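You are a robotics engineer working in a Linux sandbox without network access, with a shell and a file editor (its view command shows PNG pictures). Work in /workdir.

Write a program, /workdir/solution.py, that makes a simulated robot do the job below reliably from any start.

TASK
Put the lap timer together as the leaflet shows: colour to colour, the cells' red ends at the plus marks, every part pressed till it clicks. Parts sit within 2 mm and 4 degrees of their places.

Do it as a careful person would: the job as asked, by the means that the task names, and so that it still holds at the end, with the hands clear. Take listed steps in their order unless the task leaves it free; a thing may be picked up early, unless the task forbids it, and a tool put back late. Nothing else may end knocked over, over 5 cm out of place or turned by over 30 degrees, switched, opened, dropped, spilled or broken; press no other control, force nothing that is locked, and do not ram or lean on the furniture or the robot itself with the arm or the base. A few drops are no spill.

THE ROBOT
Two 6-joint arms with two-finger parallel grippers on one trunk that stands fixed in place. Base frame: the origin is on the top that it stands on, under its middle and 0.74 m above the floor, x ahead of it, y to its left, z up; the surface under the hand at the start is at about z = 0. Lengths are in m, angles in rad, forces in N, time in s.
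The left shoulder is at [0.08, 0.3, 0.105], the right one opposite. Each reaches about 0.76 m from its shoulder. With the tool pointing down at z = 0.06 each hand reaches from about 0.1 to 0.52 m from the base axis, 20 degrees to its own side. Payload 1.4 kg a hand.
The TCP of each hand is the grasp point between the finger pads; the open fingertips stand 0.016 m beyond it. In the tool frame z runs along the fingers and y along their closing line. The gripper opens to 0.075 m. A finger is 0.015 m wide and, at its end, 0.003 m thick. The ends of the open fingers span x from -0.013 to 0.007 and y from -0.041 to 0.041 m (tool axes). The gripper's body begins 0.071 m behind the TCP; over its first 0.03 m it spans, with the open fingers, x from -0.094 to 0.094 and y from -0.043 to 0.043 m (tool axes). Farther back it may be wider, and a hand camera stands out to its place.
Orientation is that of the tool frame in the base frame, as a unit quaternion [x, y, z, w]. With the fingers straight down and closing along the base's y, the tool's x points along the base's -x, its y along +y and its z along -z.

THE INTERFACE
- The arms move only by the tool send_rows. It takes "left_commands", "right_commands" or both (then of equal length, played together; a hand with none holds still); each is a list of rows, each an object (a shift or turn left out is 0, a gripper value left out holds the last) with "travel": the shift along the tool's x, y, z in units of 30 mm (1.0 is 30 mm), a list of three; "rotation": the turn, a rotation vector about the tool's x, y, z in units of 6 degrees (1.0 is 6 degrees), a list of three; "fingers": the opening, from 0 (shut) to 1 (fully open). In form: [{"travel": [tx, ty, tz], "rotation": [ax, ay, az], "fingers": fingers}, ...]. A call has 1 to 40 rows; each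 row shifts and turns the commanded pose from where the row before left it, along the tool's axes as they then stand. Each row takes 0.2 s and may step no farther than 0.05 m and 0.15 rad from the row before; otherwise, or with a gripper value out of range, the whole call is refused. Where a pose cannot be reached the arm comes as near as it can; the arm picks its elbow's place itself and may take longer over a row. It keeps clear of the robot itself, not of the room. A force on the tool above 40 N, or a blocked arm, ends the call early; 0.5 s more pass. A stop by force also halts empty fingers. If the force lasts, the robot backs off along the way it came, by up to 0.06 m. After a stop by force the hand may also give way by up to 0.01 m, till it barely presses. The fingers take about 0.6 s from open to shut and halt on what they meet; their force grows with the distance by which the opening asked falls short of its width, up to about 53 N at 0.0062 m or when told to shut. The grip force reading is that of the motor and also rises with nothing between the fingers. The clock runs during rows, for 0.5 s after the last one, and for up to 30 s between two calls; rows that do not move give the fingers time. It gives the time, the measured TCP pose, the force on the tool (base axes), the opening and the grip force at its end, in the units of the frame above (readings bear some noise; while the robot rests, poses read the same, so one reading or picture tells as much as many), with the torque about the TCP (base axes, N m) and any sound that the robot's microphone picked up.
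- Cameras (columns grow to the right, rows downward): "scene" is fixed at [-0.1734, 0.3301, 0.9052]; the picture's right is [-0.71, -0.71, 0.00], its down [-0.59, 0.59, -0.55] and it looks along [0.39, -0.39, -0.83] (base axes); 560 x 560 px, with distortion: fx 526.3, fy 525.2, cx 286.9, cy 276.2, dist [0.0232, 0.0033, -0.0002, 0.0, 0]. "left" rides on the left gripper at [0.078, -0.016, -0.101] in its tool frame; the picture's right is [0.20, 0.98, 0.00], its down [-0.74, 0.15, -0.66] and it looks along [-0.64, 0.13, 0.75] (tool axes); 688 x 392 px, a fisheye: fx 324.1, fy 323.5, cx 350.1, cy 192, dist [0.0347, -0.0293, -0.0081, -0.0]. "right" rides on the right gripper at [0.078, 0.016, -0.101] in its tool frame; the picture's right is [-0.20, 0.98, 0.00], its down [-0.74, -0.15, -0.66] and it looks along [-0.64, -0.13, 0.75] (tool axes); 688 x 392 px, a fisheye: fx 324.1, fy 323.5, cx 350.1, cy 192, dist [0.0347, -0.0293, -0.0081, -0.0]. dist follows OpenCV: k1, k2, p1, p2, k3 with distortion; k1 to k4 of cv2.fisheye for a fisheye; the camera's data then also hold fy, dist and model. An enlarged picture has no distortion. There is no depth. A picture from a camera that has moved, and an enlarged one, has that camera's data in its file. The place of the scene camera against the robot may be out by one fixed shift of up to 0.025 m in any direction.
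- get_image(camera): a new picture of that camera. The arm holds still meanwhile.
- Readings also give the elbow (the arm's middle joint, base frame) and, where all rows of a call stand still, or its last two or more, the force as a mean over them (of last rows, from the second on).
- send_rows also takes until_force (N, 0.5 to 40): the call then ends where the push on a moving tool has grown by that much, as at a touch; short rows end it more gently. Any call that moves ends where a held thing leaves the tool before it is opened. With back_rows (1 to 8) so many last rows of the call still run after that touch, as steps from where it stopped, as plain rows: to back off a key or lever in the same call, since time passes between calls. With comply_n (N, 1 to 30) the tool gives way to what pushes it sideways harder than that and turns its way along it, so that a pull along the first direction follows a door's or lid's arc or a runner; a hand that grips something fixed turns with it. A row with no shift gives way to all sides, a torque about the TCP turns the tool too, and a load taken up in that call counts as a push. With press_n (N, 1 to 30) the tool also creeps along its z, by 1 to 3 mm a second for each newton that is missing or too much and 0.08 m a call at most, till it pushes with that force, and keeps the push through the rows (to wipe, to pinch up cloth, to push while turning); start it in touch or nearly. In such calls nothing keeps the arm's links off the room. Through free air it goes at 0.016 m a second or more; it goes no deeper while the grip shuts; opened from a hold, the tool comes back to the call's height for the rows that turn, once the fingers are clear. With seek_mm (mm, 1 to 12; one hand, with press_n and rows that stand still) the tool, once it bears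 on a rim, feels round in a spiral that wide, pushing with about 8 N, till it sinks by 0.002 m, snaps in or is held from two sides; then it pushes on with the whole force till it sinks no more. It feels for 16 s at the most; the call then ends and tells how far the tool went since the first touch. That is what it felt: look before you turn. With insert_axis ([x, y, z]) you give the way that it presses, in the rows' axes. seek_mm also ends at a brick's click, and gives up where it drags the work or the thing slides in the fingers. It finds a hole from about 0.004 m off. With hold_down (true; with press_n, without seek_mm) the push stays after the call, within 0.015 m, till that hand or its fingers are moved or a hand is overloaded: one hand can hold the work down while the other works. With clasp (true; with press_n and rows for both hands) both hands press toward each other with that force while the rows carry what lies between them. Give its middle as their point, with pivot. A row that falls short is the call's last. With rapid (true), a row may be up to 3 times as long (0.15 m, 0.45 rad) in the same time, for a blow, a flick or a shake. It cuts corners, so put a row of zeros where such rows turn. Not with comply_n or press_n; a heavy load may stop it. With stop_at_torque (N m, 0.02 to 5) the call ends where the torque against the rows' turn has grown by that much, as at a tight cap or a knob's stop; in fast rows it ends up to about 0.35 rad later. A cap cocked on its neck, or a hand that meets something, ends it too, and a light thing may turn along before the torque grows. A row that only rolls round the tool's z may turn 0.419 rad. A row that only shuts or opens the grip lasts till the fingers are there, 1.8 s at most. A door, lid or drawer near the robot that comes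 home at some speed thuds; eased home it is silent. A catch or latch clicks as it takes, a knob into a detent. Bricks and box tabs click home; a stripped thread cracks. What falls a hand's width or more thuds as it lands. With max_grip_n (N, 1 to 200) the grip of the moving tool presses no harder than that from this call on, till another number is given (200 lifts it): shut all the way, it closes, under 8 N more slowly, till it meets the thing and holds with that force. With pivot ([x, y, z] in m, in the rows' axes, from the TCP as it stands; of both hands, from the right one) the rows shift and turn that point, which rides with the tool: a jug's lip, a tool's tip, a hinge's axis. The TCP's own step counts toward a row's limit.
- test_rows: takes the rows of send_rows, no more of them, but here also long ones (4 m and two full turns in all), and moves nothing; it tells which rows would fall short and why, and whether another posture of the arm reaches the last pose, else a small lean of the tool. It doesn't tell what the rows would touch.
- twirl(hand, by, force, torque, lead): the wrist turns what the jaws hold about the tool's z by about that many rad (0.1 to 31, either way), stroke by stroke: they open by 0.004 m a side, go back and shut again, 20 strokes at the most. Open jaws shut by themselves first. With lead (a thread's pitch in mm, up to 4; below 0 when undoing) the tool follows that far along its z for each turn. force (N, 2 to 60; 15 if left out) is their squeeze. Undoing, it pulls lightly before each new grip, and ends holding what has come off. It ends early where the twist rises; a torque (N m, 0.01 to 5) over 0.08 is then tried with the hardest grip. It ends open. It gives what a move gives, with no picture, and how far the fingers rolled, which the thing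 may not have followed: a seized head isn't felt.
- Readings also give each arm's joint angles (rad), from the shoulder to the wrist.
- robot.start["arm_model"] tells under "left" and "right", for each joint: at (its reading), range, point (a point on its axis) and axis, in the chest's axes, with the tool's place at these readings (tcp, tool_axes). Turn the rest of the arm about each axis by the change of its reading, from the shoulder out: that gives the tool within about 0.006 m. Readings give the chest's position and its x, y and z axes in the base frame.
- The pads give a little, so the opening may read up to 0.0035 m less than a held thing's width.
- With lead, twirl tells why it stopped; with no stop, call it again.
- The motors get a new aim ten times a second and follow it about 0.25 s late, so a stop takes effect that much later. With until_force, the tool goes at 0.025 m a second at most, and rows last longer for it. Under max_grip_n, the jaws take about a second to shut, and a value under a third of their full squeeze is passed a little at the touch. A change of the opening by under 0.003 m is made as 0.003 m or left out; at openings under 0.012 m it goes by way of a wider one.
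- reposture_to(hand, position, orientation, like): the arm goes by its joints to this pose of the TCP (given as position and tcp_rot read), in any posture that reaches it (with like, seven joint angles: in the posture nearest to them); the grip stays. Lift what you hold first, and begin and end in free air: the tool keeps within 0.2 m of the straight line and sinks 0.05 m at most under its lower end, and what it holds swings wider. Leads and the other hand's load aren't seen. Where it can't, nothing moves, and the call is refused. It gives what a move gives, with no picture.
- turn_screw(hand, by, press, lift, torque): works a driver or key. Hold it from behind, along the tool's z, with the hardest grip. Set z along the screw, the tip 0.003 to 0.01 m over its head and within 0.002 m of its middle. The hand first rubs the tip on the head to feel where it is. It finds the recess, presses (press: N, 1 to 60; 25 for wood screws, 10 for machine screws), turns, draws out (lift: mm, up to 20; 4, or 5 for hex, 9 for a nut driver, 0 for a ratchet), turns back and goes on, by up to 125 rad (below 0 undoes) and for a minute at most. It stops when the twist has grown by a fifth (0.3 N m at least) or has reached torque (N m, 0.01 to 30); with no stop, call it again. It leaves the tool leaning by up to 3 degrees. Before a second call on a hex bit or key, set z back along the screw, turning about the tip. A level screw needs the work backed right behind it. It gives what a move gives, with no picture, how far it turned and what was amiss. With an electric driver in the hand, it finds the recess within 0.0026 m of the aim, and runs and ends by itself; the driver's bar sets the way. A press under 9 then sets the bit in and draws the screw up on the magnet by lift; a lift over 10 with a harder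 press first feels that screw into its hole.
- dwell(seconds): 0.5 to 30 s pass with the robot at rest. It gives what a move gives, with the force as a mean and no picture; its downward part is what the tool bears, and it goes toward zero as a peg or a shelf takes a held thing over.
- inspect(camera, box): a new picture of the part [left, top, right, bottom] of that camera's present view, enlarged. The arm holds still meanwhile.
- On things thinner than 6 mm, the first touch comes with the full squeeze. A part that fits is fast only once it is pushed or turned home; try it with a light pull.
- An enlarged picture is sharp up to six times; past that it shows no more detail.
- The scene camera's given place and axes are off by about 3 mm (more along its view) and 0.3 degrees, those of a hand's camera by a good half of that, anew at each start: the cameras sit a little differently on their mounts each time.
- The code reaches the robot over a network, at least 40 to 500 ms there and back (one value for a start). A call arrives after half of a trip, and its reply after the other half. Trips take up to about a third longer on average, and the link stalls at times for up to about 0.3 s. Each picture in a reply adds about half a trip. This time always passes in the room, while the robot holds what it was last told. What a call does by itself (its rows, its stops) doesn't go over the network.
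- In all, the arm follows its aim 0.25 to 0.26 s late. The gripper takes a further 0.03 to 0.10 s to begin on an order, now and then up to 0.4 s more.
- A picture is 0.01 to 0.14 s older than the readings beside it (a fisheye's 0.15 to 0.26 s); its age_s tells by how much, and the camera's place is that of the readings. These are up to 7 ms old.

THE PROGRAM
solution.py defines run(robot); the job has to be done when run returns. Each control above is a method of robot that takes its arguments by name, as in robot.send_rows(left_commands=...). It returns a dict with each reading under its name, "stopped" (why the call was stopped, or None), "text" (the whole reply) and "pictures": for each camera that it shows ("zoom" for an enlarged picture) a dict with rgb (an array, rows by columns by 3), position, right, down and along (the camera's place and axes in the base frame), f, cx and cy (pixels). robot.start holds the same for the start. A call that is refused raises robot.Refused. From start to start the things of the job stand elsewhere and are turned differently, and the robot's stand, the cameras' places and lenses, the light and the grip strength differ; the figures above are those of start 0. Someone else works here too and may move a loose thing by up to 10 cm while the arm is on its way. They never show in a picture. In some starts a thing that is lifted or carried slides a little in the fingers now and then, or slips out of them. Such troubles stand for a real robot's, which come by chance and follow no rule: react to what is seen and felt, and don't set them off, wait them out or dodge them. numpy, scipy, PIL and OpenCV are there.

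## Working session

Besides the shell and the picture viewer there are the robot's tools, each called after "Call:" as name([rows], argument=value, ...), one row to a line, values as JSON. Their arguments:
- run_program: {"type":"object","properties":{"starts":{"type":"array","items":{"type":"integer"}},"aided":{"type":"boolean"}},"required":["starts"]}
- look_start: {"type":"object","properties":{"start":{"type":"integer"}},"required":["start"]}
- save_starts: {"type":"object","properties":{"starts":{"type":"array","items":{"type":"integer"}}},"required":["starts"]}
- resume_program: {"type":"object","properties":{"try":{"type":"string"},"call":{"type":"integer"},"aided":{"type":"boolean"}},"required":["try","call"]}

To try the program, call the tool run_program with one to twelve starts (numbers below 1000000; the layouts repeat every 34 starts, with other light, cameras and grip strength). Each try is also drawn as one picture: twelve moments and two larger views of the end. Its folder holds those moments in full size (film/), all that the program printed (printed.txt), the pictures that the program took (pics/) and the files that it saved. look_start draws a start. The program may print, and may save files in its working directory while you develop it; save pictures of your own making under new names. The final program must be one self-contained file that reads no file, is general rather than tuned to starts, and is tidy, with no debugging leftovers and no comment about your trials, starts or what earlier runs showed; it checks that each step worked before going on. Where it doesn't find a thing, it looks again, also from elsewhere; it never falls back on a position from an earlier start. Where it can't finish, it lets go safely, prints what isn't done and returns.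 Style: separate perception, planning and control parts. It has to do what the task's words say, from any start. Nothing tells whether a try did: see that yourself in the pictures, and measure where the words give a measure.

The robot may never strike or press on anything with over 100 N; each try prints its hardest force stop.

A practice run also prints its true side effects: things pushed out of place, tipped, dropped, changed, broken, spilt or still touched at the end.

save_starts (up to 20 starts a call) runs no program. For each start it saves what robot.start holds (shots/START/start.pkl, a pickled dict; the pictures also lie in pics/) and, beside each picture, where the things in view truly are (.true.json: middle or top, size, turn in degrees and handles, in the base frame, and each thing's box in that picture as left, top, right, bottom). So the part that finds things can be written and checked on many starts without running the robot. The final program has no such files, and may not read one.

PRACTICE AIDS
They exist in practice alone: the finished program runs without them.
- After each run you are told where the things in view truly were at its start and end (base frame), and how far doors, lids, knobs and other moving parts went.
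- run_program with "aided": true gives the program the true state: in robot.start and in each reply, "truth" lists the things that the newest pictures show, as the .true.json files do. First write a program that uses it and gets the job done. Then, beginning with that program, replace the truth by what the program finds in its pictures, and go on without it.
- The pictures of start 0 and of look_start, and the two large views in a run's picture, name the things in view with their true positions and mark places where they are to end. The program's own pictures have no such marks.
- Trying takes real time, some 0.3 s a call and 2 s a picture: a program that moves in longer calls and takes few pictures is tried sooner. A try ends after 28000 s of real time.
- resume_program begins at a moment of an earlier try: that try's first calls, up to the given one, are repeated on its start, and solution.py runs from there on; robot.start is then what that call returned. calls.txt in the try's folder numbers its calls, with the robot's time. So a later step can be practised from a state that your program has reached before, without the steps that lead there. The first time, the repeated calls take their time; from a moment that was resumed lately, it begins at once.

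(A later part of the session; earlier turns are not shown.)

```bash
cd /workdir && ls -la . src dev runs && cat src/a_geometry.py src/b_shapes.py src/c_vision.py
```

```text
.:
total 100
drwxr-xr-x  9 agent agent  4096 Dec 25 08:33 .
drwxr-xr-x 22 root  root   4096 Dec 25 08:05 ..
drwxr-xr-x  3 agent agent  4096 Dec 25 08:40 dev
-rw-r--r--  1 agent agent   618 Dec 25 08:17 mont.py
drwxr-xr-x  2 agent agent  4096 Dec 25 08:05 pics
drwxr-xr-x 22 agent agent  4096 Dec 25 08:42 runs
drwxr-xr-x 42 agent agent  4096 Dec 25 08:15 shots
-rw-r--r--  1 agent agent  2488 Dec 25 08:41 solution.py
drwxr-xr-x  2 agent agent  4096 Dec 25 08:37 src
drwxr-xr-x  3 agent agent  4096 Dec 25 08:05 start0
-rw-r--r--  1 agent agent  1016 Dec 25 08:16 t2.py
-rw-r--r--  1 agent agent   751 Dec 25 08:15 tru.py
-rw-r--r--  1 agent agent 47688 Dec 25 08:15 tru.txt
drwxr-xr-x  2 agent agent  4096 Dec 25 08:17 v

dev:
total 788
drwxr-xr-x 3 agent agent   4096 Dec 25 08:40 .
drwxr-xr-x 9 agent agent   4096 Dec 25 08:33 ..
drwxr-xr-x 2 agent agent   4096 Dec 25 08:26 __pycache__
-rw-r--r-- 1 agent agent    762 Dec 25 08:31 c1.py
-rw-r--r-- 1 agent agent 752996 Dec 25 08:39 cal.pkl
-rw-r--r-- 1 agent agent   1460 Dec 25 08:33 eng.py
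-rw-r--r-- 1 agent agent    480 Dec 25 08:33 f1.py
-rw-r--r-- 1 agent agent   1092 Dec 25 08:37 f2.py
-rw-r--r-- 1 agent agent    491 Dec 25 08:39 f3.py
-rw-r--r-- 1 agent agent   2405 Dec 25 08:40 f4.py
-rw-r--r-- 1 agent agent   2034 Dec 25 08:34 geo.py
-rw-r--r-- 1 agent agent   4331 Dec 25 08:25 lib0.py
-rw-r--r-- 1 agent agent   1429 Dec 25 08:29 util.py

runs:
total 88
drwxr-xr-x 22 agent agent 4096 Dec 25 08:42 .
drwxr-xr-x  9 agent agent 4096 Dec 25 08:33 ..
drwxr-xr-x  3 agent agent 4096 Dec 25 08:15 003_start1
drwxr-xr-x  4 agent agent 4096 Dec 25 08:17 004_start9
drwxr-xr-x  4 agent agent 4096 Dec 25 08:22 005_start1
drwxr-xr-x  4 agent agent 4096 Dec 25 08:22 005_start9
drwxr-xr-x  4 agent agent 4096 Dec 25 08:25 006_start0
drwxr-xr-x  4 agent agent 4096 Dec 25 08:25 006_start1
drwxr-xr-x  4 agent agent 4096 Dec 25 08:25 006_start11
drwxr-xr-x  4 agent agent 4096 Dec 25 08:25 006_start12
drwxr-xr-x  4 agent agent 4096 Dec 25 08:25 006_start2
drwxr-xr-x  4 agent agent 4096 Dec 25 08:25 006_start3
drwxr-xr-x  4 agent agent 4096 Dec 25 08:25 006_start4
drwxr-xr-x  4 agent agent 4096 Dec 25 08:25 006_start9
drwxr-xr-x  4 agent agent 4096 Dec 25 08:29 007_start12
drwxr-xr-x  4 agent agent 4096 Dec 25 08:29 007_start19
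drwxr-xr-x  4 agent agent 4096 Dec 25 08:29 007_start2
drwxr-xr-x  4 agent agent 4096 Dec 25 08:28 007_start9
drwxr-xr-x  4 agent agent 4096 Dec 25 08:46 008_start12
drwxr-xr-x  4 agent agent 4096 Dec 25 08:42 008_start15
drwxr-xr-x  4 agent agent 4096 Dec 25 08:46 008_start23
drwxr-xr-x  4 agent agent 4096 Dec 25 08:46 008_start9

src:
total 40
drwxr-xr-x 2 agent agent  4096 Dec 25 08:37 .
drwxr-xr-x 9 agent agent  4096 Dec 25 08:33 ..
-rw-r--r-- 1 agent agent  9516 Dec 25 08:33 a_geometry.py
-rw-r--r-- 1 agent agent  1368 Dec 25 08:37 b_shapes.py
-rw-r--r-- 1 agent agent 12974 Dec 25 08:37 c_vision.py
import itertools

import cv2
import numpy as np
from scipy.spatial import ConvexHull
from scipy.spatial.transform import Rotation

cv2.setNumThreads(1)

MM = 1e-3
DEG = np.pi / 180
X, Y, Z = np.eye(3)


# ======================================================================================
# Geometry: poses are 4 x 4 matrices, lengths are in m unless a name or note says mm
# ======================================================================================

def turn(vector):
    return cv2.Rodrigues(np.asarray(vector, float))[0]


def turn_vector(rotation):
    return Rotation.from_matrix(rotation[:3, :3]).as_rotvec()


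def pose_of(rotation=np.eye(3), position=(0, 0, 0)):
    pose = np.eye(4)
    pose[:3, :3], pose[:3, 3] = rotation, position
    return pose


def shift(vector):
    return pose_of(position=vector)


def spin(vector):
    return pose_of(turn(vector))


def inverse(pose):
    return pose_of(pose[:3, :3].T, -pose[:3, :3].T @ pose[:3, 3])


def carry(pose, points):
    return np.asarray(points) @ pose[:3, :3].T + pose[:3, 3]


def unit(vectors):
    vectors = np.asarray(vectors, float)
    return vectors / np.maximum(np.linalg.norm(vectors, axis=-1, keepdims=True), 1e-12)


def length(vector):
    return float(np.linalg.norm(vector))


def nudged(pose, twist):
    """The pose shifted by twist[:3] and turned about its own origin by twist[3:] (outer axes)."""
    return pose_of(turn(twist[3:]) @ pose[:3, :3], pose[:3, 3] + twist[:3])


def difference(pose, reference):
    """The twist that takes the reference to the pose."""
    return np.r_[pose[:3, 3] - reference[:3, 3], turn_vector(pose[:3, :3] @ reference[:3, :3].T)]


def turn_between(a, b):
    """The least turn, as a vector, that takes direction a to direction b."""
    axis = np.cross(a, b)
    return unit(axis) * np.arctan2(length(axis), np.dot(a, b))


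def angle_between(a, b):
    return length(turn_between(a, b))


def frame_from(z_axis, x_hint):
    z_axis = unit(z_axis)
    y_axis = unit(np.cross(z_axis, x_hint))
    return np.column_stack([np.cross(y_axis, z_axis), y_axis, z_axis])


def heading(vector):
    return float(np.arctan2(vector[1], vector[0]))


def wrapped(angle):
    return (angle + np.pi) % (2 * np.pi) - np.pi


class Solid:
    """A convex piece of one colour. Its edges are sought in pictures only if it is `traced`."""

    def __init__(self, colour, points, traced=True, bevel=0.0, creases=False):
        self.colour, self.traced, self.bevel, self.creases = colour, traced, bevel * MM, creases
        self.points = np.asarray(points, float) * MM
        self.profile = None
        hull = ConvexHull(self.points)
        self.planes = hull.equations[np.unique(hull.equations.round(6), axis=0, return_index=True)[1]]
        self.edges = []
        for face, neighbours in enumerate(hull.neighbors):
            for corner, other in enumerate(neighbours):
                normals = hull.equations[[face, other], :3]
                if face < other and normals[0] @ normals[1] < 0.999:
                    self.edges.append([*self.points[np.delete(hull.simplices[face], corner)], *normals])


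def block(colour, xs, ys, zs, **options):
    """A box between these bounds (mm)."""
    return Solid(colour, list(itertools.product(xs, ys, zs)), **options)


def rod(colour, radii, zs, at=(0, 0), **options):
    """A cylinder or cone along z (mm)."""
    radii = np.broadcast_to(radii, 2)
    angles = np.arange(16) * np.pi / 8
    solid = Solid(colour, [(at[0] + 1.01 * r * np.cos(a), at[1] + 1.01 * r * np.sin(a), z)
                           for r, z in zip(radii, zs) for a in angles], **options)
    solid.profile, solid.edges = np.r_[at, radii, zs] * MM, []
    return solid


class Shape:
    """A rigid thing made of solids."""

    def __init__(self, solids):
        self.solids = solids
        self.points = np.vstack([s.points for s in solids])
        self.middle = (self.points.min(0) + self.points.max(0)) / 2
        self.radius = float(np.linalg.norm(self.points - self.middle, axis=1).max())
        self.planes = np.vstack([s.planes for s in solids])
        self.starts = np.cumsum([0] + [len(s.planes) for s in solids[:-1]])
        self.colours = np.array([COLOUR_INDEX[s.colour] for s in solids])
        owned = [(i, e) for i, s in enumerate(solids) if s.traced for e in s.edges]
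        self.edge_owner = np.array([i for i, _ in owned], int)
        self.edges = np.array([e for _, e in owned]).reshape(-1, 4, 3)

    def cast(self, eye, rays):
        """Distance to the first solid along each ray from the eye, and which solid that is."""
        depth, which = np.full(len(rays), np.inf), np.full(len(rays), -1)
        offset = self.middle - eye
        near = np.linalg.norm(np.cross(unit(rays), offset), axis=1) < self.radius
        if near.any():
            slope = (self.planes[:, :3] @ rays[near].T).astype(np.float32)
            slope[slope == 0] = 1e-9
            t = -(self.planes[:, :3] @ eye + self.planes[:, 3]).astype(np.float32)[:, None] / slope
            enter = np.maximum.reduceat(np.where(slope < 0, t, -np.inf), self.starts)
            leave = np.minimum.reduceat(np.where(slope > 0, t, np.inf), self.starts)
            enter[(enter >= leave) | (enter <= 0)] = np.inf
            depth[near], which[near] = enter.min(0), enter.argmin(0)
        return depth, np.where(np.isfinite(depth), which, -1)

    def contour(self, eye, spacing):
        """Points on the edges that may show from the eye, their directions, owners and crease flags."""
        found = []
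        if len(self.edges):
            a, b, n1, n2 = self.edges.transpose(1, 0, 2)
            facing = (np.sum(n1 * (eye - a), 1) > 0).astype(int) + (np.sum(n2 * (eye - a), 1) > 0)
            wanted = np.array([s.creases for s in self.solids])[self.edge_owner]
            keep = (facing == 1) | ((facing == 2) & wanted)
            seen = np.linalg.norm(np.cross(b - a, unit(a - eye)), axis=1)
            counts = np.where(keep, np.round(seen / spacing), 0).astype(int)
            e = np.repeat(np.arange(len(a)), counts)
            along = (np.arange(len(e)) - (np.cumsum(counts) - counts)[e] + 1) / (counts[e] + 1)
            points, tangents = a[e] + along[:, None] * (b - a)[e], unit(b - a)[e]
            outward = (n1 + n2)[e]
            graze = unit(np.cross(tangents, points - eye))
            graze *= np.sign(np.sum(graze * outward, 1))[:, None]
            graze = np.where((facing[e] == 1)[:, None], graze, unit(outward))
            bevel = np.array([s.bevel for s in self.solids])[self.edge_owner[e], None]
            found.append((points + bevel * (graze - outward), tangents, self.edge_owner[e], facing[e] == 2))
        for index, solid in enumerate(self.solids):
            if solid.traced and solid.profile is not None:
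                points, tangents = rod_contour(solid, eye, spacing)
                found.append((points, tangents, np.full(len(points), index), np.zeros(len(points), bool)))
        return [np.concatenate(column) for column in zip(*found)]


def rod_contour(solid, eye, spacing):
    """The two flanks of a rod and the parts of its rims that border its outline."""
    x, y, r0, r1, z0, z1 = solid.profile
    local = eye - (x, y, 0)
    taper = (r1 - r0) / (z1 - z0)
    reach = r0 + taper * (local[2] - z0)
    points, tangents = [np.zeros((0, 3))], [np.zeros((0, 3))]
    if abs(reach) < length(local[:2]):
        for side in (-1, 1):
            a = heading(local) + side * np.arccos(reach / length(local[:2]))
            radial = np.array([np.cos(a), np.sin(a), 0])
            ends = np.array([r0 * radial + z0 * Z, r1 * radial + z1 * Z])
            count = int(round(length(np.cross(ends[1] - ends[0], unit(local))) / spacing))
            points.append(ends[0] + np.outer(np.arange(1, count + 1) / (count + 1), ends[1] - ends[0]))
            tangents.append(np.tile(unit(ends[1] - ends[0]), (count, 1)))
    for r, z, cap in ((r0, z0, -Z), (r1, z1, Z)):
        a = np.linspace(0, 2 * np.pi, max(8, int(2 * np.pi * r / spacing)), endpoint=False)
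        radial = np.column_stack([np.cos(a), np.sin(a), 0 * a])
        rim, tangent = r * radial + z * Z, np.cross(Z, radial)
        graze = unit(np.cross(tangent, rim - local))
        graze *= np.sign(np.sum(graze * (radial + cap), 1))[:, None]
        keep = (radial @ local > reach) != ((local[2] - z) * cap[2] > 0)
        if solid.creases:
            keep |= radial @ local > reach
        points.append((rim + solid.bevel * (graze - radial - cap))[keep])
        tangents.append(tangent[keep])
    return np.vstack(points) + (x, y, 0), np.vstack(tangents)


# name: hue and half its spread (degrees), least and most saturation, least and most brightness
COLOURS = {
    "red": (0, 13, 0.45, 2.0, 0.12, 2.0),
    "orange": (22, 9, 0.66, 2.0, 0.15, 2.0),
    "yellow": (48, 11, 0.60, 2.0, 0.12, 2.0),
    "green": (130, 28, 0.35, 2.0, 0.08, 2.0),
    "blue": (214, 18, 0.45, 2.0, 0.10, 2.0),
    "purple": (268, 22, 0.30, 2.0, 0.12, 2.0),
    "brass": (42, 14, 0.45, 2.0, 0.08, 2.0),
    "board": (140, 50, 0.08, 2.0, -1.0, 2.0),
    "black": (0, 999, -1.0, 2.0, -1.0, 0.36),
    "white": (0, 999, -1.0, 0.25, 0.25, 2.0),
    "grey": (0, 999, -1.0, 0.26, 0.12, 2.0),
    "steel": (0, 999, -1.0, 2.0, -1.0, 2.0),
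    "wood": (33, 10, 0.26, 0.60, 0.15, 2.0),
    "any": (0, 999, -1.0, 2.0, -1.0, 2.0),
}
COLOUR_INDEX = {name: i for i, name in enumerate(COLOURS)}
COLOUR_TABLE = np.array(list(COLOURS.values()), np.float32)
ANY = COLOUR_INDEX["any"]


SOCKET_X = {"red": -73.5, "yellow": -24.5, "green": 24.5, "blue": 73.5}
def base_solids(floor=13.6, rim=19.6, sy=34.0, sw=14.4, sl=20.4, py=-34.0, pw=17.4, pl=21.4, hy=-34., my=-54., mx=26., hx=62., bx=101.5, by=62.5, plate=12., pitch=48., hl=36., hw=12.2, clip=24.6, end=31.4, bev=2.0):
    s=[block("black", (-105, 105), (-66, 66), (0, plate), bevel=bev), block("board", (-bx, bx), (-by, by), (plate, floor))]
    def socket(colour, x, y, w, l):
        s.append(block(colour, (x - w, x + w), (y - l, y + l), (floor, rim)))
    for k, c in enumerate(SOCKET_X): socket(c, (k - 1.5) * pitch, sy, sw, sl)
    socket("white", 0, py, pw, pl)
    for x in (-hx, hx):
        s.append(block("red", (x + mx - 5.2, x + mx + 5.2), (my - 1.3, my + 1.3), (floor, floor + .1)))
        s.append(block("red", (x + mx - 1.3, x + mx + 1.3), (my - 5.2, my + 5.2), (floor, floor + .1)))
        s.append(block("white", (x - mx - 5.2, x - mx + 5.2), (my - 1.3, my + 1.3), (floor, floor + .1)))
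        s.append(block("black", (x - hl, x + hl), (hy - 9.6, hy + 9.6), (floor, floor + 1)))
        for e in (-1, 1):
            s.append(block("black", (x + e * (hl - 3), x + e * hl), (hy - hw, hy + hw), (floor, end)))
            for k in (-1, 1):
                s.append(block("black", (x + e * (hl - 14), x + e * (hl - 3)), (hy + k * 9.6, hy + k * hw), (floor, clip)))
    return s


# ======================================================================================
# Perception: pictures, and the fitting of shapes to them
# ======================================================================================

WOOD = np.array([1.0, 0.815, 0.59], np.float32)


def likeness(hsv, colour):
    """How well (0 to 1) HSV values agree with a colour, given as an index or an array of them."""
    hue, spread, low_s, high_s, low_v, high_v = np.moveaxis(COLOUR_TABLE[colour], -1, 0)
    h, s, v = np.moveaxis(hsv, -1, 0)
    margin = np.minimum.reduce([(spread - np.abs((h - hue + 180) % 360 - 180)) / 8,
                                (s - low_s) / 0.14, (high_s - s) / 0.14, (v - low_v) / 0.08, (high_v - v) / 0.2])
    return np.clip(0.5 + margin, 0, 1)


def white_balance(rgb):
    """Channel gains that give the table's wood its usual colour."""
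    pixels = rgb[::3, ::3].astype(np.float32) / 255
    h, s, v = np.moveaxis(cv2.cvtColor(pixels, cv2.COLOR_RGB2HSV), -1, 0)
    wood = (h > 20) & (h < 48) & (s > 0.22) & (s < 0.62) & (v > 0.25) & (v < 0.95)
    if wood.sum() < 500:
        return np.ones(3, np.float32)
    gains = WOOD / np.median(pixels[wood] / v[wood, None], axis=0)
    return (gains / gains.mean()).astype(np.float32)


class View:
    """An undistorted picture, the pose of its camera and the things known to stand in the way."""

    def __init__(self, picture, camera, gains, blockers=()):
        self.rgb = picture["rgb"].astype(np.float32) * (gains / 255)
        self.f, self.centre = picture["f"], np.array([picture["cx"], picture["cy"]])
        self.size = np.array(self.rgb.shape[1::-1])
        self.camera, self.blockers = camera, list(blockers)
        self._blurred = {}

    @property
    def eye(self):
        return self.camera[:3, 3]

    def blurred(self, sigma):
        if sigma not in self._blurred:
            self._blurred[sigma] = cv2.GaussianBlur(self.rgb, (0, 0), sigma)
        return self._blurred[sigma]

    def hsv(self):
        if "hsv" not in self._blurred:
            self._blurred["hsv"] = cv2.cvtColor(self.blurred(1.0), cv2.COLOR_RGB2HSV)
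        return self._blurred["hsv"]

    def mask(self, colour):
        return likeness(self.hsv(), COLOUR_INDEX[colour])

    def project(self, points):
        local = (np.asarray(points) - self.eye) @ self.camera[:3, :3]
        return local[..., :2] / np.maximum(local[..., 2:], 1e-3) * self.f + self.centre

    def rays(self, pixels):
        flat = (np.asarray(pixels, float) - self.centre) / self.f
        return unit(np.concatenate([flat, np.ones_like(flat[..., :1])], -1) @ self.camera[:3, :3].T)

    def on_level(self, pixels, height):
        rays = self.rays(pixels)
        return self.eye + rays * ((height - self.eye[2]) / np.minimum(rays[..., 2:], -1e-3))

    def shows(self, pixels, margin=0):
        return np.all((pixels >= margin) & (pixels <= self.size - 1 - margin), axis=-1)

    def scale(self, point):
        """Pixels per metre at a point."""
        return self.f / max((point - self.eye) @ self.camera[:3, 2], 0.02)

    def first_hit(self, things, rays):
        """Depth, thing number and solid number of what each ray meets first."""
        depth, thing, solid = np.full(len(rays), np.inf), np.full(len(rays), -1), np.full(len(rays), -1)
        for number, (shape, pose) in enumerate(things):
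            d, s = shape.cast(carry(inverse(pose), self.eye), rays @ pose[:3, :3])
            closer = d < depth
            depth[closer], thing[closer], solid[closer] = d[closer], number, s[closer]
        return depth, thing, solid


class Outline:
    """The edges of a shape that a view should show, with the colours expected on both sides."""

    def __init__(self, view, shape, pose, others=(), count=260):
        self.view = view
        scale = view.scale(carry(pose, shape.middle))
        spacing = max(3.0, 14 * min(shape.radius * scale, 450) / count) / scale
        points, tangents, owner, crease = shape.contour(carry(inverse(pose), view.eye), spacing)
        self.points, self.tangents = points, tangents
        pixels, normals = self.place(pose)
        framed = view.shows(pixels, 4)
        self.expected = len(points)
        self.keep(framed)
        pixels, normals, owner, crease = pixels[framed], normals[framed], owner[framed], crease[framed]
        things = [(shape, pose), *others, *view.blockers]
        distance = np.linalg.norm(carry(pose, self.points) - view.eye, axis=1)
        bevel = np.array([s.bevel for s in shape.solids])[owner]
        step = (np.maximum(1.5, (0.25 * MM + 0.45 * bevel) * view.f / distance))[:, None] * normals
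        depth, thing, solid = (a.reshape(2, -1) for a in
                               view.first_hit(things, view.rays(np.vstack([pixels - step, pixels + step]))))
        colours = np.full(thing.shape, ANY)
        for number, (other, _) in enumerate(things):
            colours[thing == number] = other.colours[solid[thing == number]]
        own = (thing == 0) & (solid == owner)
        covered = (~own & (depth < distance - 1.5 * MM - 6 * np.linalg.norm(step, axis=1) * distance / view.f)).any(0)
        distinct = np.where(crease, own.all(0), own.any(0) & (colours[0] != colours[1]))
        self.colours, self.crease, self.owner = colours.T, crease, owner
        self.keep(distinct & ~covered, "colours", "crease", "owner")

    def keep(self, chosen, *more):
        for name in ("points", "tangents", *more):
            setattr(self, name, getattr(self, name)[chosen])

    def place(self, pose):
        pixels = self.view.project(carry(pose, self.points))
        ahead = unit(self.view.project(carry(pose, self.points + 0.1 * MM * self.tangents)) - pixels)
        return pixels, ahead[:, ::-1] * (1, -1)

    def response(self, pixels, normals, offsets, stride):
        """How much the picture looks like the expected edge at these offsets along the normals."""
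        image = self.view.blurred(0.8 * stride)
        spots = pixels[:, None] + offsets[None, :, None] * normals[:, None]
        sideways = 1.5 * stride * normals[:, None, ::-1] * (1, -1)
        profile = sum(cv2.remap(image, (spots + k * sideways).astype(np.float32), None, cv2.INTER_LINEAR,
                                borderMode=cv2.BORDER_REPLICATE) for k in (-1, 0, 1)) / 3
        hsv = cv2.cvtColor(profile, cv2.COLOR_RGB2HSV)
        tone = np.sqrt(profile + 0.02)
        slope = tone[:, 4:-2] - tone[:, 2:-4]
        slope = np.linalg.norm(slope - 0.6 * slope.mean(2, keepdims=True), axis=2)
        first, second = (likeness(hsv, self.colours[:, k, None]) for k in (0, 1))
        agree = (0.05 + first[:, :-6]) * (0.05 + second[:, 6:])
        change = np.maximum(first[:, :-6] - first[:, 6:], second[:, 6:] - second[:, :-6])
        vague = self.crease | (COLOUR_TABLE[self.colours, 5] - COLOUR_TABLE[self.colours, 4] > 2.9).all(1)
        gate = agree * np.where(vague[:, None], 0.7, 0.25 + 0.75 * np.clip(change, 0, 1))
        return slope, gate

    def match(self, pose, reach):
        """For each edge point: the pixel of the best edge within reach, its normal and a weight."""
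        pixels, normals = self.place(pose)
        stride = 1 if reach <= 10 else 2 if reach <= 24 else 4
        half = int(np.ceil(reach / stride)) + 1
        offsets = np.arange(-half - 3, half + 4) * float(stride)
        slope, gate = self.response(pixels, normals, offsets, stride)
        offsets = offsets[3:-3]
        peak = np.zeros(slope.shape, bool)
        peak[:, 1:-1] = (slope[:, 1:-1] >= slope[:, :-2]) & (slope[:, 1:-1] > slope[:, 2:])
        merit = np.where(peak, gate * slope / (slope + 0.03), 0)
        best = np.clip(np.argmax(merit * np.exp(-0.7 * (offsets / reach) ** 2), axis=1), 1, len(offsets) - 2)
        rows = np.arange(len(best))
        before, at, after = (slope[rows, best + k] for k in (-1, 0, 1))
        fine = np.clip(0.5 * (before - after) / np.minimum(before - 2 * at + after, -1e-6), -0.5, 0.5)
        found = pixels + (offsets[best] + fine * stride)[:, None] * normals
        return found, normals, np.clip(merit[rows, best] / 0.4, 0, 1) ** 2

    def equations(self, pose, found, normals):
        """Misfits in pixels, and how they change with a twist of the pose."""
        view = self.view
        arms = self.points @ pose[:3, :3].T
        local = (arms + pose[:3, 3] - view.eye) @ view.camera[:3, :3]
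        flat = local[:, :2] / local[:, 2:]
        gradient = np.column_stack([normals, -np.sum(normals * flat, 1)]) * (view.f / local[:, 2:])
        gradient = gradient @ view.camera[:3, :3].T
        misfit = np.sum(normals * (found - flat * view.f - view.centre), 1)
        return misfit, np.hstack([gradient, np.cross(arms, gradient)])


def stiffness(shifts, turns, axes=np.eye(3), about=np.zeros(3)):
    """Information matrix of a belief that is uncertain by these mm and degrees along the axes.

    The shifts hold for the point that lies `about` from the origin of the pose."""
    to_point = np.eye(6)
    to_point[:3, 3:] = np.cross(np.eye(3), about).T
    spread = np.r_[np.broadcast_to(shifts, 3) * MM, np.broadcast_to(turns, 3) * DEG]
    root = (np.kron(np.eye(2), axes.T) / spread[:, None]) @ to_point
    return root.T @ root


class Fit:
    """A shape's pose, refined on the edges of one or more views from a guess and a prior belief."""

    def __init__(self, views, shape, guess, belief, reach=12, prior=None, others=(), count=260):
        prior = guess if prior is None else prior
        self.pose, self.quality, self.count = guess, 0.0, 0
        self.information, self.outlines = np.zeros((6, 6)), []
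        reaches = [reach]
        while reaches[-1] > 3.1:
            reaches.append(max(3.0, reaches[-1] * 0.6))
        for stage, reach in enumerate(reaches + [3.0]):
            if stage % 2 == 0:
                self.outlines = [o for o in (Outline(v, shape, self.pose, others, count) for v in views)
                                 if len(o.points) > 5]
            if not self.outlines:
                self.quality, self.count = 0.0, 0
                return
            matches = [o.match(self.pose, reach) for o in self.outlines]
            trust = np.concatenate([m[2] * np.where(o.crease, 0.4, 1) for o, m in zip(self.outlines, matches)])
            for _ in range(3):
                parts = [o.equations(self.pose, *m[:2]) for o, m in zip(self.outlines, matches)]
                misfit, jacobian = (np.concatenate(column) for column in zip(*parts))
                noise = max(1.0, reach / 3)
                weight = trust / (1 + (misfit / noise) ** 2) ** 2 / (2.5 * noise) ** 2
                self.information = jacobian.T @ (weight[:, None] * jacobian)
                pull = jacobian.T @ (weight * misfit) - belief @ difference(self.pose, prior)
                self.pose = nudged(self.pose, np.linalg.solve(self.information + belief, pull))
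        self.misfit, self.trust = misfit, trust
        rim = ~np.concatenate([o.crease for o in self.outlines])
        self.count = int(rim.sum())
        self.quality = float(np.sum((np.sqrt(trust) / (1 + (misfit / 2) ** 4))[rim]) / max(self.count, 1))
        self.covariance = np.linalg.inv(self.information + belief)


VIVID = ("red", "orange", "yellow", "green", "blue", "purple")


def slide_onto(view, shape, pose, reach, others=(), choices=2):
    """Poses, shifted across the line of sight by up to `reach` pixels, at which the colours agree best."""
    outline = Outline(view, shape, pose, others, count=400)
    if len(outline.points) < 10:
        return [pose]
    pixels, normals = outline.place(pose)
    cell, span = 4, int(reach / 4) + 1
    score = np.zeros((2 * span + 1, 2 * span + 1), np.float32)
    for colour in VIVID:
        side = (outline.colours == COLOUR_INDEX[colour]) @ np.array([-1, 1])
        if np.count_nonzero(side) < 3:
            continue
        mask = cv2.GaussianBlur(cv2.resize(view.mask(colour), None, fx=1 / cell, fy=1 / cell,
                                           interpolation=cv2.INTER_AREA), (0, 0), 1.2)
        template = np.zeros(mask.shape, np.float32)
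        for sign, distance in ((1, 3), (-1, -9)):
            spots = ((pixels + side[:, None] * distance * normals)[side != 0] / cell).astype(int)
            np.add.at(template, tuple(np.clip(spots, 0, np.array(mask.shape[::-1]) - 1).T[::-1]), sign)
        score += cv2.matchTemplate(np.pad(mask, span), template, cv2.TM_CCORR)
    offsets = (np.indices(score.shape)[::-1] - span) * cell
    score *= np.exp(-0.3 * np.sum(offsets ** 2, 0) / reach ** 2)
    middle = carry(pose, outline.points.mean(0))
    poses = []
    for _ in range(choices):
        row, column = np.unravel_index(score.argmax(), score.shape)
        if score[row, column] <= 0:
            break
        poses.append(shift(view.camera[:3, :2] @ offsets[:, row, column] / view.scale(middle)) @ pose)
        score[max(row - 5, 0):row + 6, max(column - 5, 0):column + 6] = 0
    return poses or [pose]
```

```bash
cd /workdir && cat dev/lib0.py dev/eng.py dev/geo.py dev/util.py mont.py tru.py solution.py
```

```text
import numpy as np, cv2, pickle, time
from scipy.spatial.transform import Rotation as Rot
def rv(v): return cv2.Rodrigues(np.asarray(v,float))[0]
def lg(R): return Rot.from_matrix(R).as_rotvec()
def Rx(a): return rv([a,0,0])
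def Ry(a): return rv([0,a,0])
def Rz(a): return rv([0,0,a])
def T(R=np.eye(3),p=(0,0,0)):
    M=np.eye(4);M[:3,:3]=R;M[:3,3]=p;return M
def inv(M): return T(M[:3,:3].T,-M[:3,:3].T@M[:3,3])
M_={'left':-1,'right':1}
L1,L2,L3,OFF=0.264,0.2522,0.0739,-0.2403
WT=np.array([0.044,0,0.1664])
LO=np.array([-2.583,-1.536,0.035,-1.536,0.035,-2.059]);HI=np.array([3.019,2.059,3.054,1.536,3.107,2.059])
def fk(h,q):
    m=M_[h];A=Rz(m*q[0]);a=q[1];b=q[1]+q[2]+OFF;c=q[1]+q[2]+q[3]
    w=np.array([0.02+L1*np.sin(a)+L2*np.sin(b)+L3*np.sin(c),0,0.105+L1*np.cos(a)+L2*np.cos(b)+L3*np.cos(c)])
    R=A@Ry(c)@Rx(m*(q[4]-np.pi/2))@Rz(m*q[5])
    return T(R,np.array([0.06,-m*0.3,0])+A@w+R@WT)
def ik(h,M):
    m=M_[h];R=M[:3,:3];w=M[:3,3]-R@WT-np.array([0.06,-m*0.3,0])
    psi=np.arctan2(w[1],w[0]);B=Rz(-psi)@R
    r=np.arcsin(np.clip(-B[1,2],-1,1));c=np.arctan2(B[0,2],B[2,2])%(2*np.pi)
    roll=np.arctan2(B[1,0],B[1,1])
    u=np.hypot(w[0],w[1])-0.02-L3*np.sin(c);v=w[2]-0.105-L3*np.cos(c)
    k=(u*u+v*v-L1*L1-L2*L2)/(2*L1*L2)
    if abs(k)>1: return None
    e=np.arccos(k);a=np.arctan2(u,v)-np.arctan2(L2*np.sin(e),L1+L2*k)
    return np.array([m*psi,a,e-OFF,c-a-e+OFF,np.pi/2+m*r,m*roll])
def ok(q,mg=0.03): return q is not None and np.all(q>LO+mg) and np.all(q<HI-mg)
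def tool(p,yaw=0,tilt=0,side=0):
    # yaw 0: camera toward -x. tilt>0: camera high
    return T(Rz(yaw)@Ry(np.pi)@Ry(tilt)@Rx(side),p)
def camT(p): return T(np.array([p['right'],p['down'],p['along']]).T,p['position'])
class Bot:
    def __init__(s,robot):
        s.r=robot;s.last=robot.start;s.log=[];s.n=0
    def call(s,name,**k):
        r=getattr(s.r,name)(**k);s.n+=1
        if 'time_s' in r: s.last=r
        return r
    def pose(s,h): return T(Rot.from_quat(s.last[h+'_tcp_rot']).as_matrix(),s.last[h+'_position'])
    def q(s,h): return np.delete(np.array(s.last[h+'_joint angles']),2)
    def rows(s,h,poses,fingers=None):
        cur=s.pose(h);out=[]
        for P in poses:
            D=inv(cur)@P;cur=P
            row={'travel':(D[:3,3]/0.03).tolist(),'rotation':(lg(D[:3,:3])/np.radians(6)).tolist()}
            if fingers is not None: row['fingers']=fingers
            out.append(row)
        return out
    def send(s,h,rows,**k):
        for i in range(0,len(rows),40):
            r=s.call('send_rows',**{h+'_commands':rows[i:i+40]},**k)
        if r['stopped'] or 'reach' in r['text']: print('STOP',r['stopped'],[l for l in r['text'].split('\n') if 'reach' in l])
        return r
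    def line(s,h,G,step=0.03,fingers=None,**k):
        A=s.pose(h);d=G[:3,3]-A[:3,3];w=lg(A[:3,:3].T@G[:3,:3])
        n=int(max(np.linalg.norm(d)/step,np.linalg.norm(w)/0.14))+1
        return s.send(h,s.rows(h,[T(A[:3,:3]@rv(w*i/n),A[:3,3]+d*i/n) for i in range(1,n+1)],fingers),**k)
    def joint(s,h,G,fingers=None):
        q0=ik(h,s.pose(h));q1=ik(h,G);assert ok(q1,0),(q1,G)
        for n in range(1,200):
            P=[fk(h,q0+(q1-q0)*i/n) for i in range(n+1)]
            D=[inv(a)@b for a,b in zip(P,P[1:])]
            if all(np.linalg.norm(d[:3,3])<0.045 and np.linalg.norm(lg(d[:3,:3]))<0.14 for d in D): break
        return s.send(h,s.rows(h,P[1:],fingers))
    def grip(s,h,f,**k): return s.send(h,[{'fingers':f}],**k)
    def zoom(s,cam,box,tag=None):
        r=s.call('inspect',camera=cam,box=[int(b) for b in box]);p=r['pictures']['zoom']
        s.rec(cam,p,r,tag);return p
    def pic(s,cam,tag=None):
        r=s.call('get_image',camera=cam);p=r['pictures'][cam]
        s.rec(cam,p,r,tag);return p
    def rec(s,cam,p,r,tag):
        s.log.append(dict(n=s.n,cam=cam,tag=tag,p={k:v for k,v in p.items() if k!='rgb'},last={k:v for k,v in s.last.items() if k not in('pictures','scene','left','right')},truth=r.get('truth')))
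        pickle.dump(s.log,open('log.pkl','wb'))
def path_ok(h,q0,q1,zmin=0.06):
    for t in np.linspace(0,1,15):
        M=fk(h,q0+(q1-q0)*t)
        pts=np.array([[0,0,.016],[.094,0,-.09],[-.094,.06,-.07],[-.094,-.06,-.07],[0,.05,0],[0,-.05,0]])@M[:3,:3].T+M[:3,3]
        if pts[:,2].min()<zmin or pts[:,0].max()>0.5 or np.hypot(pts[:,0],pts[:,1]).min()<0.13: return False
    return True
import sys,glob,os,pickle,json,time
sys.path.insert(0,'/workdir')
for _f in sorted(glob.glob('/workdir/src/[a-y]_*.py')): exec(compile(open(_f).read(),_f,'exec'))
from mont import mont
np.set_printoptions(suppress=True,linewidth=160,precision=3)
def cam_of(p):
    R=np.array([p['right'],p['down'],p['along']]).T
    u,_,v=np.linalg.svd(R);return pose_of(u@v,p['position'])
def tcp_of(last,h): return pose_of(Rotation.from_quat(last[h+'_tcp_rot']).as_matrix(),last[h+'_position'])
def loadrun(d):
    d='/workdir/runs/'+d
    L=pickle.load(open(d+'/log.pkl','rb'));F=sorted(f for f in glob.glob(d+'/pics/*.png') if not os.path.basename(f).startswith('000'))
    assert len(L)==len(F),(len(L),len(F))
    for l,f in zip(L,F): l['p']['rgb']=cv2.imread(f)[:,:,::-1].copy();l['file']=f
    return L
def gains_of(d,c): return white_balance(cv2.imread(f'/workdir/runs/{d}/pics/000_{c}.png')[:,:,::-1])
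def canvas(view,s=1):
    im=np.clip(view.rgb*255,0,255).astype(np.uint8)[:,:,::-1].copy()
    return cv2.resize(im,None,fx=s,fy=s,interpolation=cv2.INTER_CUBIC) if s!=1 else im
def draw(im,view,shape,pose,s=1,col=None,others=(),count=400):
    o=Outline(view,shape,pose,others,count)
    if len(o.points)==0: return im
    px,_=o.place(pose);f,n,w=o.match(pose,3)
    for p,ww,cr in zip(px,w,o.crease):
        cv2.circle(im,tuple((((p+.5)*s-.5)*16).astype(int).tolist()),int(16*1.0),col or ((255,255,0) if ww>.3 else (255,0,255)),-1,cv2.LINE_AA,4)
    return im
from eng import *
import inspect
def refine(fn,items,params=None,free=None,iters=5,sig=1.0,reach=5,count=500,verbose=True):
    """items: list of dict(view,pose,belief,others). joint refinement of fn's keyword parameters (mm)."""
    P={k:v.default for k,v in inspect.signature(fn).parameters.items() if isinstance(v.default,float)}
    P.update(params or {});free=free or list(P)
    def bounds(s): return np.array([[q.points.min(0),q.points.max(0)] for q in s])
    for it in range(iters):
        S=Shape(fn(**P));b0=bounds(S.solids);db=[]
        for k in free: db.append((bounds(fn(**{**P,k:P[k]+.01}))-b0)/.01)
        H=np.eye(len(free))/sig**2;g=np.zeros(len(free));Q=[]
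        for I in items:
            f=Fit(I['views'],S,I['pose'],I['belief'],reach=reach if it<iters-2 else 3,prior=I.get('prior'),others=I.get('others',()),count=count);I['pose']=f.pose;I['q']=f.quality;Q.append(f.quality)
            Js=[];Jp=[];W=[];R=[]
            for o in f.outlines:
                fd,n,w=o.match(f.pose,reach if it<iters-2 else 3);r,J=o.equations(f.pose,fd,n)
                t=(o.points-b0[o.owner,0])/(b0[o.owner,1]-b0[o.owner,0])
                Js.append(np.stack([np.sum(J[:,:3]*((d[o.owner,0]*(1-t)+d[o.owner,1]*t)@f.pose[:3,:3].T),1) for d in db],1))
                Jp.append(J);R.append(r);W.append(w*np.where(o.crease,.3,1)/(1+(r/(2 if it<iters-2 else 1))**2)**2/4)
            if not Js: continue
            Js,Jp,W,R=map(np.concatenate,(Js,Jp,W,R))
            A=Jp.T@(W[:,None]*Jp)+I['belief'];Bm=Jp.T@(W[:,None]*Js)
            gp=Jp.T@(W*R)-I['belief']@difference(f.pose,I.get('prior',f.pose) if I.get('prior') is not None else f.pose)
            H+=Js.T@(W[:,None]*Js)-Bm.T@np.linalg.solve(A,Bm);g+=Js.T@(W*R)-Bm.T@np.linalg.solve(A,gp)
        d=np.linalg.solve(H,g)
        for k,x in zip(free,d): P[k]+=x
        if verbose: print(it,'q %.3f'%np.mean(Q),'step %.2f'%abs(d).max())
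    sd=np.sqrt(np.diag(np.linalg.inv(H)))
    print(', '.join('%s=%.2f(%.2f)'%(k,P[k],s) for k,s in zip(free,sd)))
    return P
import sys;sys.path.insert(0,'/workdir');sys.path.insert(0,'/workdir/dev')
from lib0 import *
import json,glob,os
from mont import mont
def load(path):
    p=json.load(open(path[:-4]+'.json'));p['rgb']=cv2.imread(path)[:,:,::-1].copy();return p
def loadrun(d):
    L=pickle.load(open(d+'/log.pkl','rb'));F=sorted(f for f in glob.glob(d+'/pics/*.png') if not os.path.basename(f).startswith('000'))
    assert len(L)==len(F),(len(L),len(F))
    for l,f in zip(L,F): l['p']['rgb']=cv2.imread(f)[:,:,::-1].copy();l['file']=f
    return L
def proj(p,X,C=None):
    C=camT(p) if C is None else C
    Y=(np.asarray(X,float)-C[:3,3])@C[:3,:3]
    return Y[...,:2]/Y[...,2:]*p['f']+[p['cx'],p['cy']]
def rect(p,M,z,xr,yr,s,C=None,grid=True):
    xs=np.arange(xr[0],xr[1],1/s);ys=np.arange(yr[1],yr[0],-1/s)
    X,Y=np.meshgrid(xs,ys);P=np.stack([X,Y,0*X+z],-1)/1000@M[:3,:3].T+M[:3,3]
    u=proj(p,P,C).astype(np.float32)
    im=cv2.remap(p['rgb'],u[...,0],u[...,1],cv2.INTER_CUBIC)[:,:,::-1].copy()
    if grid:
        for x in range(int(np.ceil(xr[0]/10))*10,int(xr[1]),10):
            for y in range(int(np.ceil(yr[0]/10))*10,int(yr[1]),10): cv2.circle(im,(int((x-xr[0])*s),int((yr[1]-y)*s)),1,(255,0,255),-1)
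            cv2.putText(im,str(x),(int((x-xr[0])*s)-10,12),0,.4,(255,255,255))
        for y in range(int(np.ceil(yr[0]/10))*10,int(yr[1]),10): cv2.putText(im,str(y),(0,int((yr[1]-y)*s)+4),0,.4,(255,255,255))
    return im
import sys,cv2,numpy as np
def mont(files,out,cols=2,scale=1.0):
    ims=[cv2.imread(f) if isinstance(f,str) else f for f in files]
    ims=[cv2.resize(i,None,fx=scale,fy=scale,interpolation=cv2.INTER_AREA if scale<1 else cv2.INTER_CUBIC) for i in ims]
    h=max(i.shape[0] for i in ims);w=max(i.shape[1] for i in ims)
    rows=(len(ims)+cols-1)//cols
    M=np.zeros((rows*h,cols*w,3),np.uint8)
    for k,i in enumerate(ims):
        M[k//cols*h:k//cols*h+i.shape[0],k%cols*w:k%cols*w+i.shape[1]]=i
    cv2.imwrite(out,M)
if __name__=='__main__':
    mont(sys.argv[4:],sys.argv[1],int(sys.argv[2]),float(sys.argv[3]))
import json,glob,numpy as np
def truth(s):
    T={}
    for c in ['scene','left','right']:
        for t in json.load(open(f'shots/{s}/pics/000_{c}.true.json'))['things']:
            T[(t['name'],tuple(t['centre']))]=t
    return list(T.values())
if __name__=='__main__':
    from collections import defaultdict
    D=defaultdict(list)
    for s in range(40):
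        T=truth(s)
        print(s,len(T),json.load(open(f'shots/{s}/pics/000_scene.json'))['position'])
        for t in T: D[t['name']].append((s,t))
    for n in sorted(D):
        print(n)
        for s,t in D[n]: print('  ',s,t['centre'],t['size'],t['yaw'],t['tilt'],t['foot_top_z'],{k:v for k,v in t.items() if k not in('name','centre','size','yaw','tilt','foot_top_z','box')} or '')
import sys;sys.path.insert(0,'/workdir/dev')
from lib0 import *
def run(robot):
    b=Bot(robot);sc=robot.start['pictures']['scene'];S=camT(sc)
    def px(X):
        Y=(np.asarray(X)-S[:3,3])@S[:3,:3];return Y[:2]/Y[2]*sc['f']+[sc['cx'],sc['cy']]
    h='left';home=b.pose(h)
    if sc['position'][2]<.5:
        p=np.array([.3,.47,.12])
        for f in (1,0.):
          for mode in range(3):
            mid=p+[0,0,.08];d=mid-S[:3,3];d/=np.linalg.norm(d)
            up=np.array([0,0,-1.]);z=up-d*(up@d);z/=np.linalg.norm(z)
            best=None
            for x in ([np.cross(d,z),-np.cross(d,z)],[-d],[d])[mode]:
                G=T(np.array([x,np.cross(z,x),z]).T,p)
                if ok(ik(h,G)): best=G;break
            if best is None: print('no',mode);continue
            b.joint(h,best,fingers=f);b.line(h,best)
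            for c,w in (([-.02,0,-.07],.14),([-.015,0,-.025],.065)):
                X=best[:3,:3]@c+p;u=px(X);r=w/np.linalg.norm(X-S[:3,3])*sc['f']
                b.zoom('scene',[u[0]-r,u[1]-r,u[0]+r,u[1]+r],('grip',f,mode))
        b.joint(h,home)
        return
    rng=np.random.default_rng(1)
    b.grip('left',0);b.grip('right',0)
    seen={}
    for t in robot.start['truth']:
        kind=t['name'].split()[-1]
        if kind in('base','leaflet') or seen.get(kind,0)>={'receiver':2,'aerial':2}.get(kind,1): continue
        c=np.array(t['centre']);h='left' if c[1]>0 else 'right'
        C=inv(b.pose(h))@camT(b.log[-1]['p']) if 0 else T(np.array([[-.2023*M_[h],-.7386,-.6431],[.9793,-.153*M_[h],-.1325*M_[h]],[0,-.6566,.7544]]),[.078,.016*M_[h],-.101])
        n=0;big=kind in('lid','block');used=[]
        for it in range(1500):
            G=tool([0,0,0],rng.uniform(-np.pi,np.pi),rng.uniform(-.5,.7),rng.uniform(-.5,.5))
            W=G@C;d=rng.uniform(.18,.24)+(.05 if big else 0)
            dirn=W[:3,:3]@np.array([0,-.45,1.]);dirn/=np.linalg.norm(dirn)
            if dirn[2]>-.5 or any(dirn@u>.85 for u in used): continue
            G[:3,3]=c-dirn*d-W[:3,3]
            q=ik(h,G)
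            if not ok(q,.12) or not path_ok(h,b.q(h),q,.055) or not path_ok(h,q,ik(h,tool([.3,-.3*M_[h],.1])),.055): continue
            b.joint(h,G);used.append(dirn);r=150 if big else 75
            b.zoom(h,[350-r,max(0,55-r*.6),350+r,55+r*.6],t)
            n+=1
            if n==(6 if kind in('lid','module') else 4 if kind!='rest' and kind!='block' else 2): break
        if n: seen[kind]=seen.get(kind,0)+1
        b.joint(h,tool([.3,-.3*M_[h],.1]))
```

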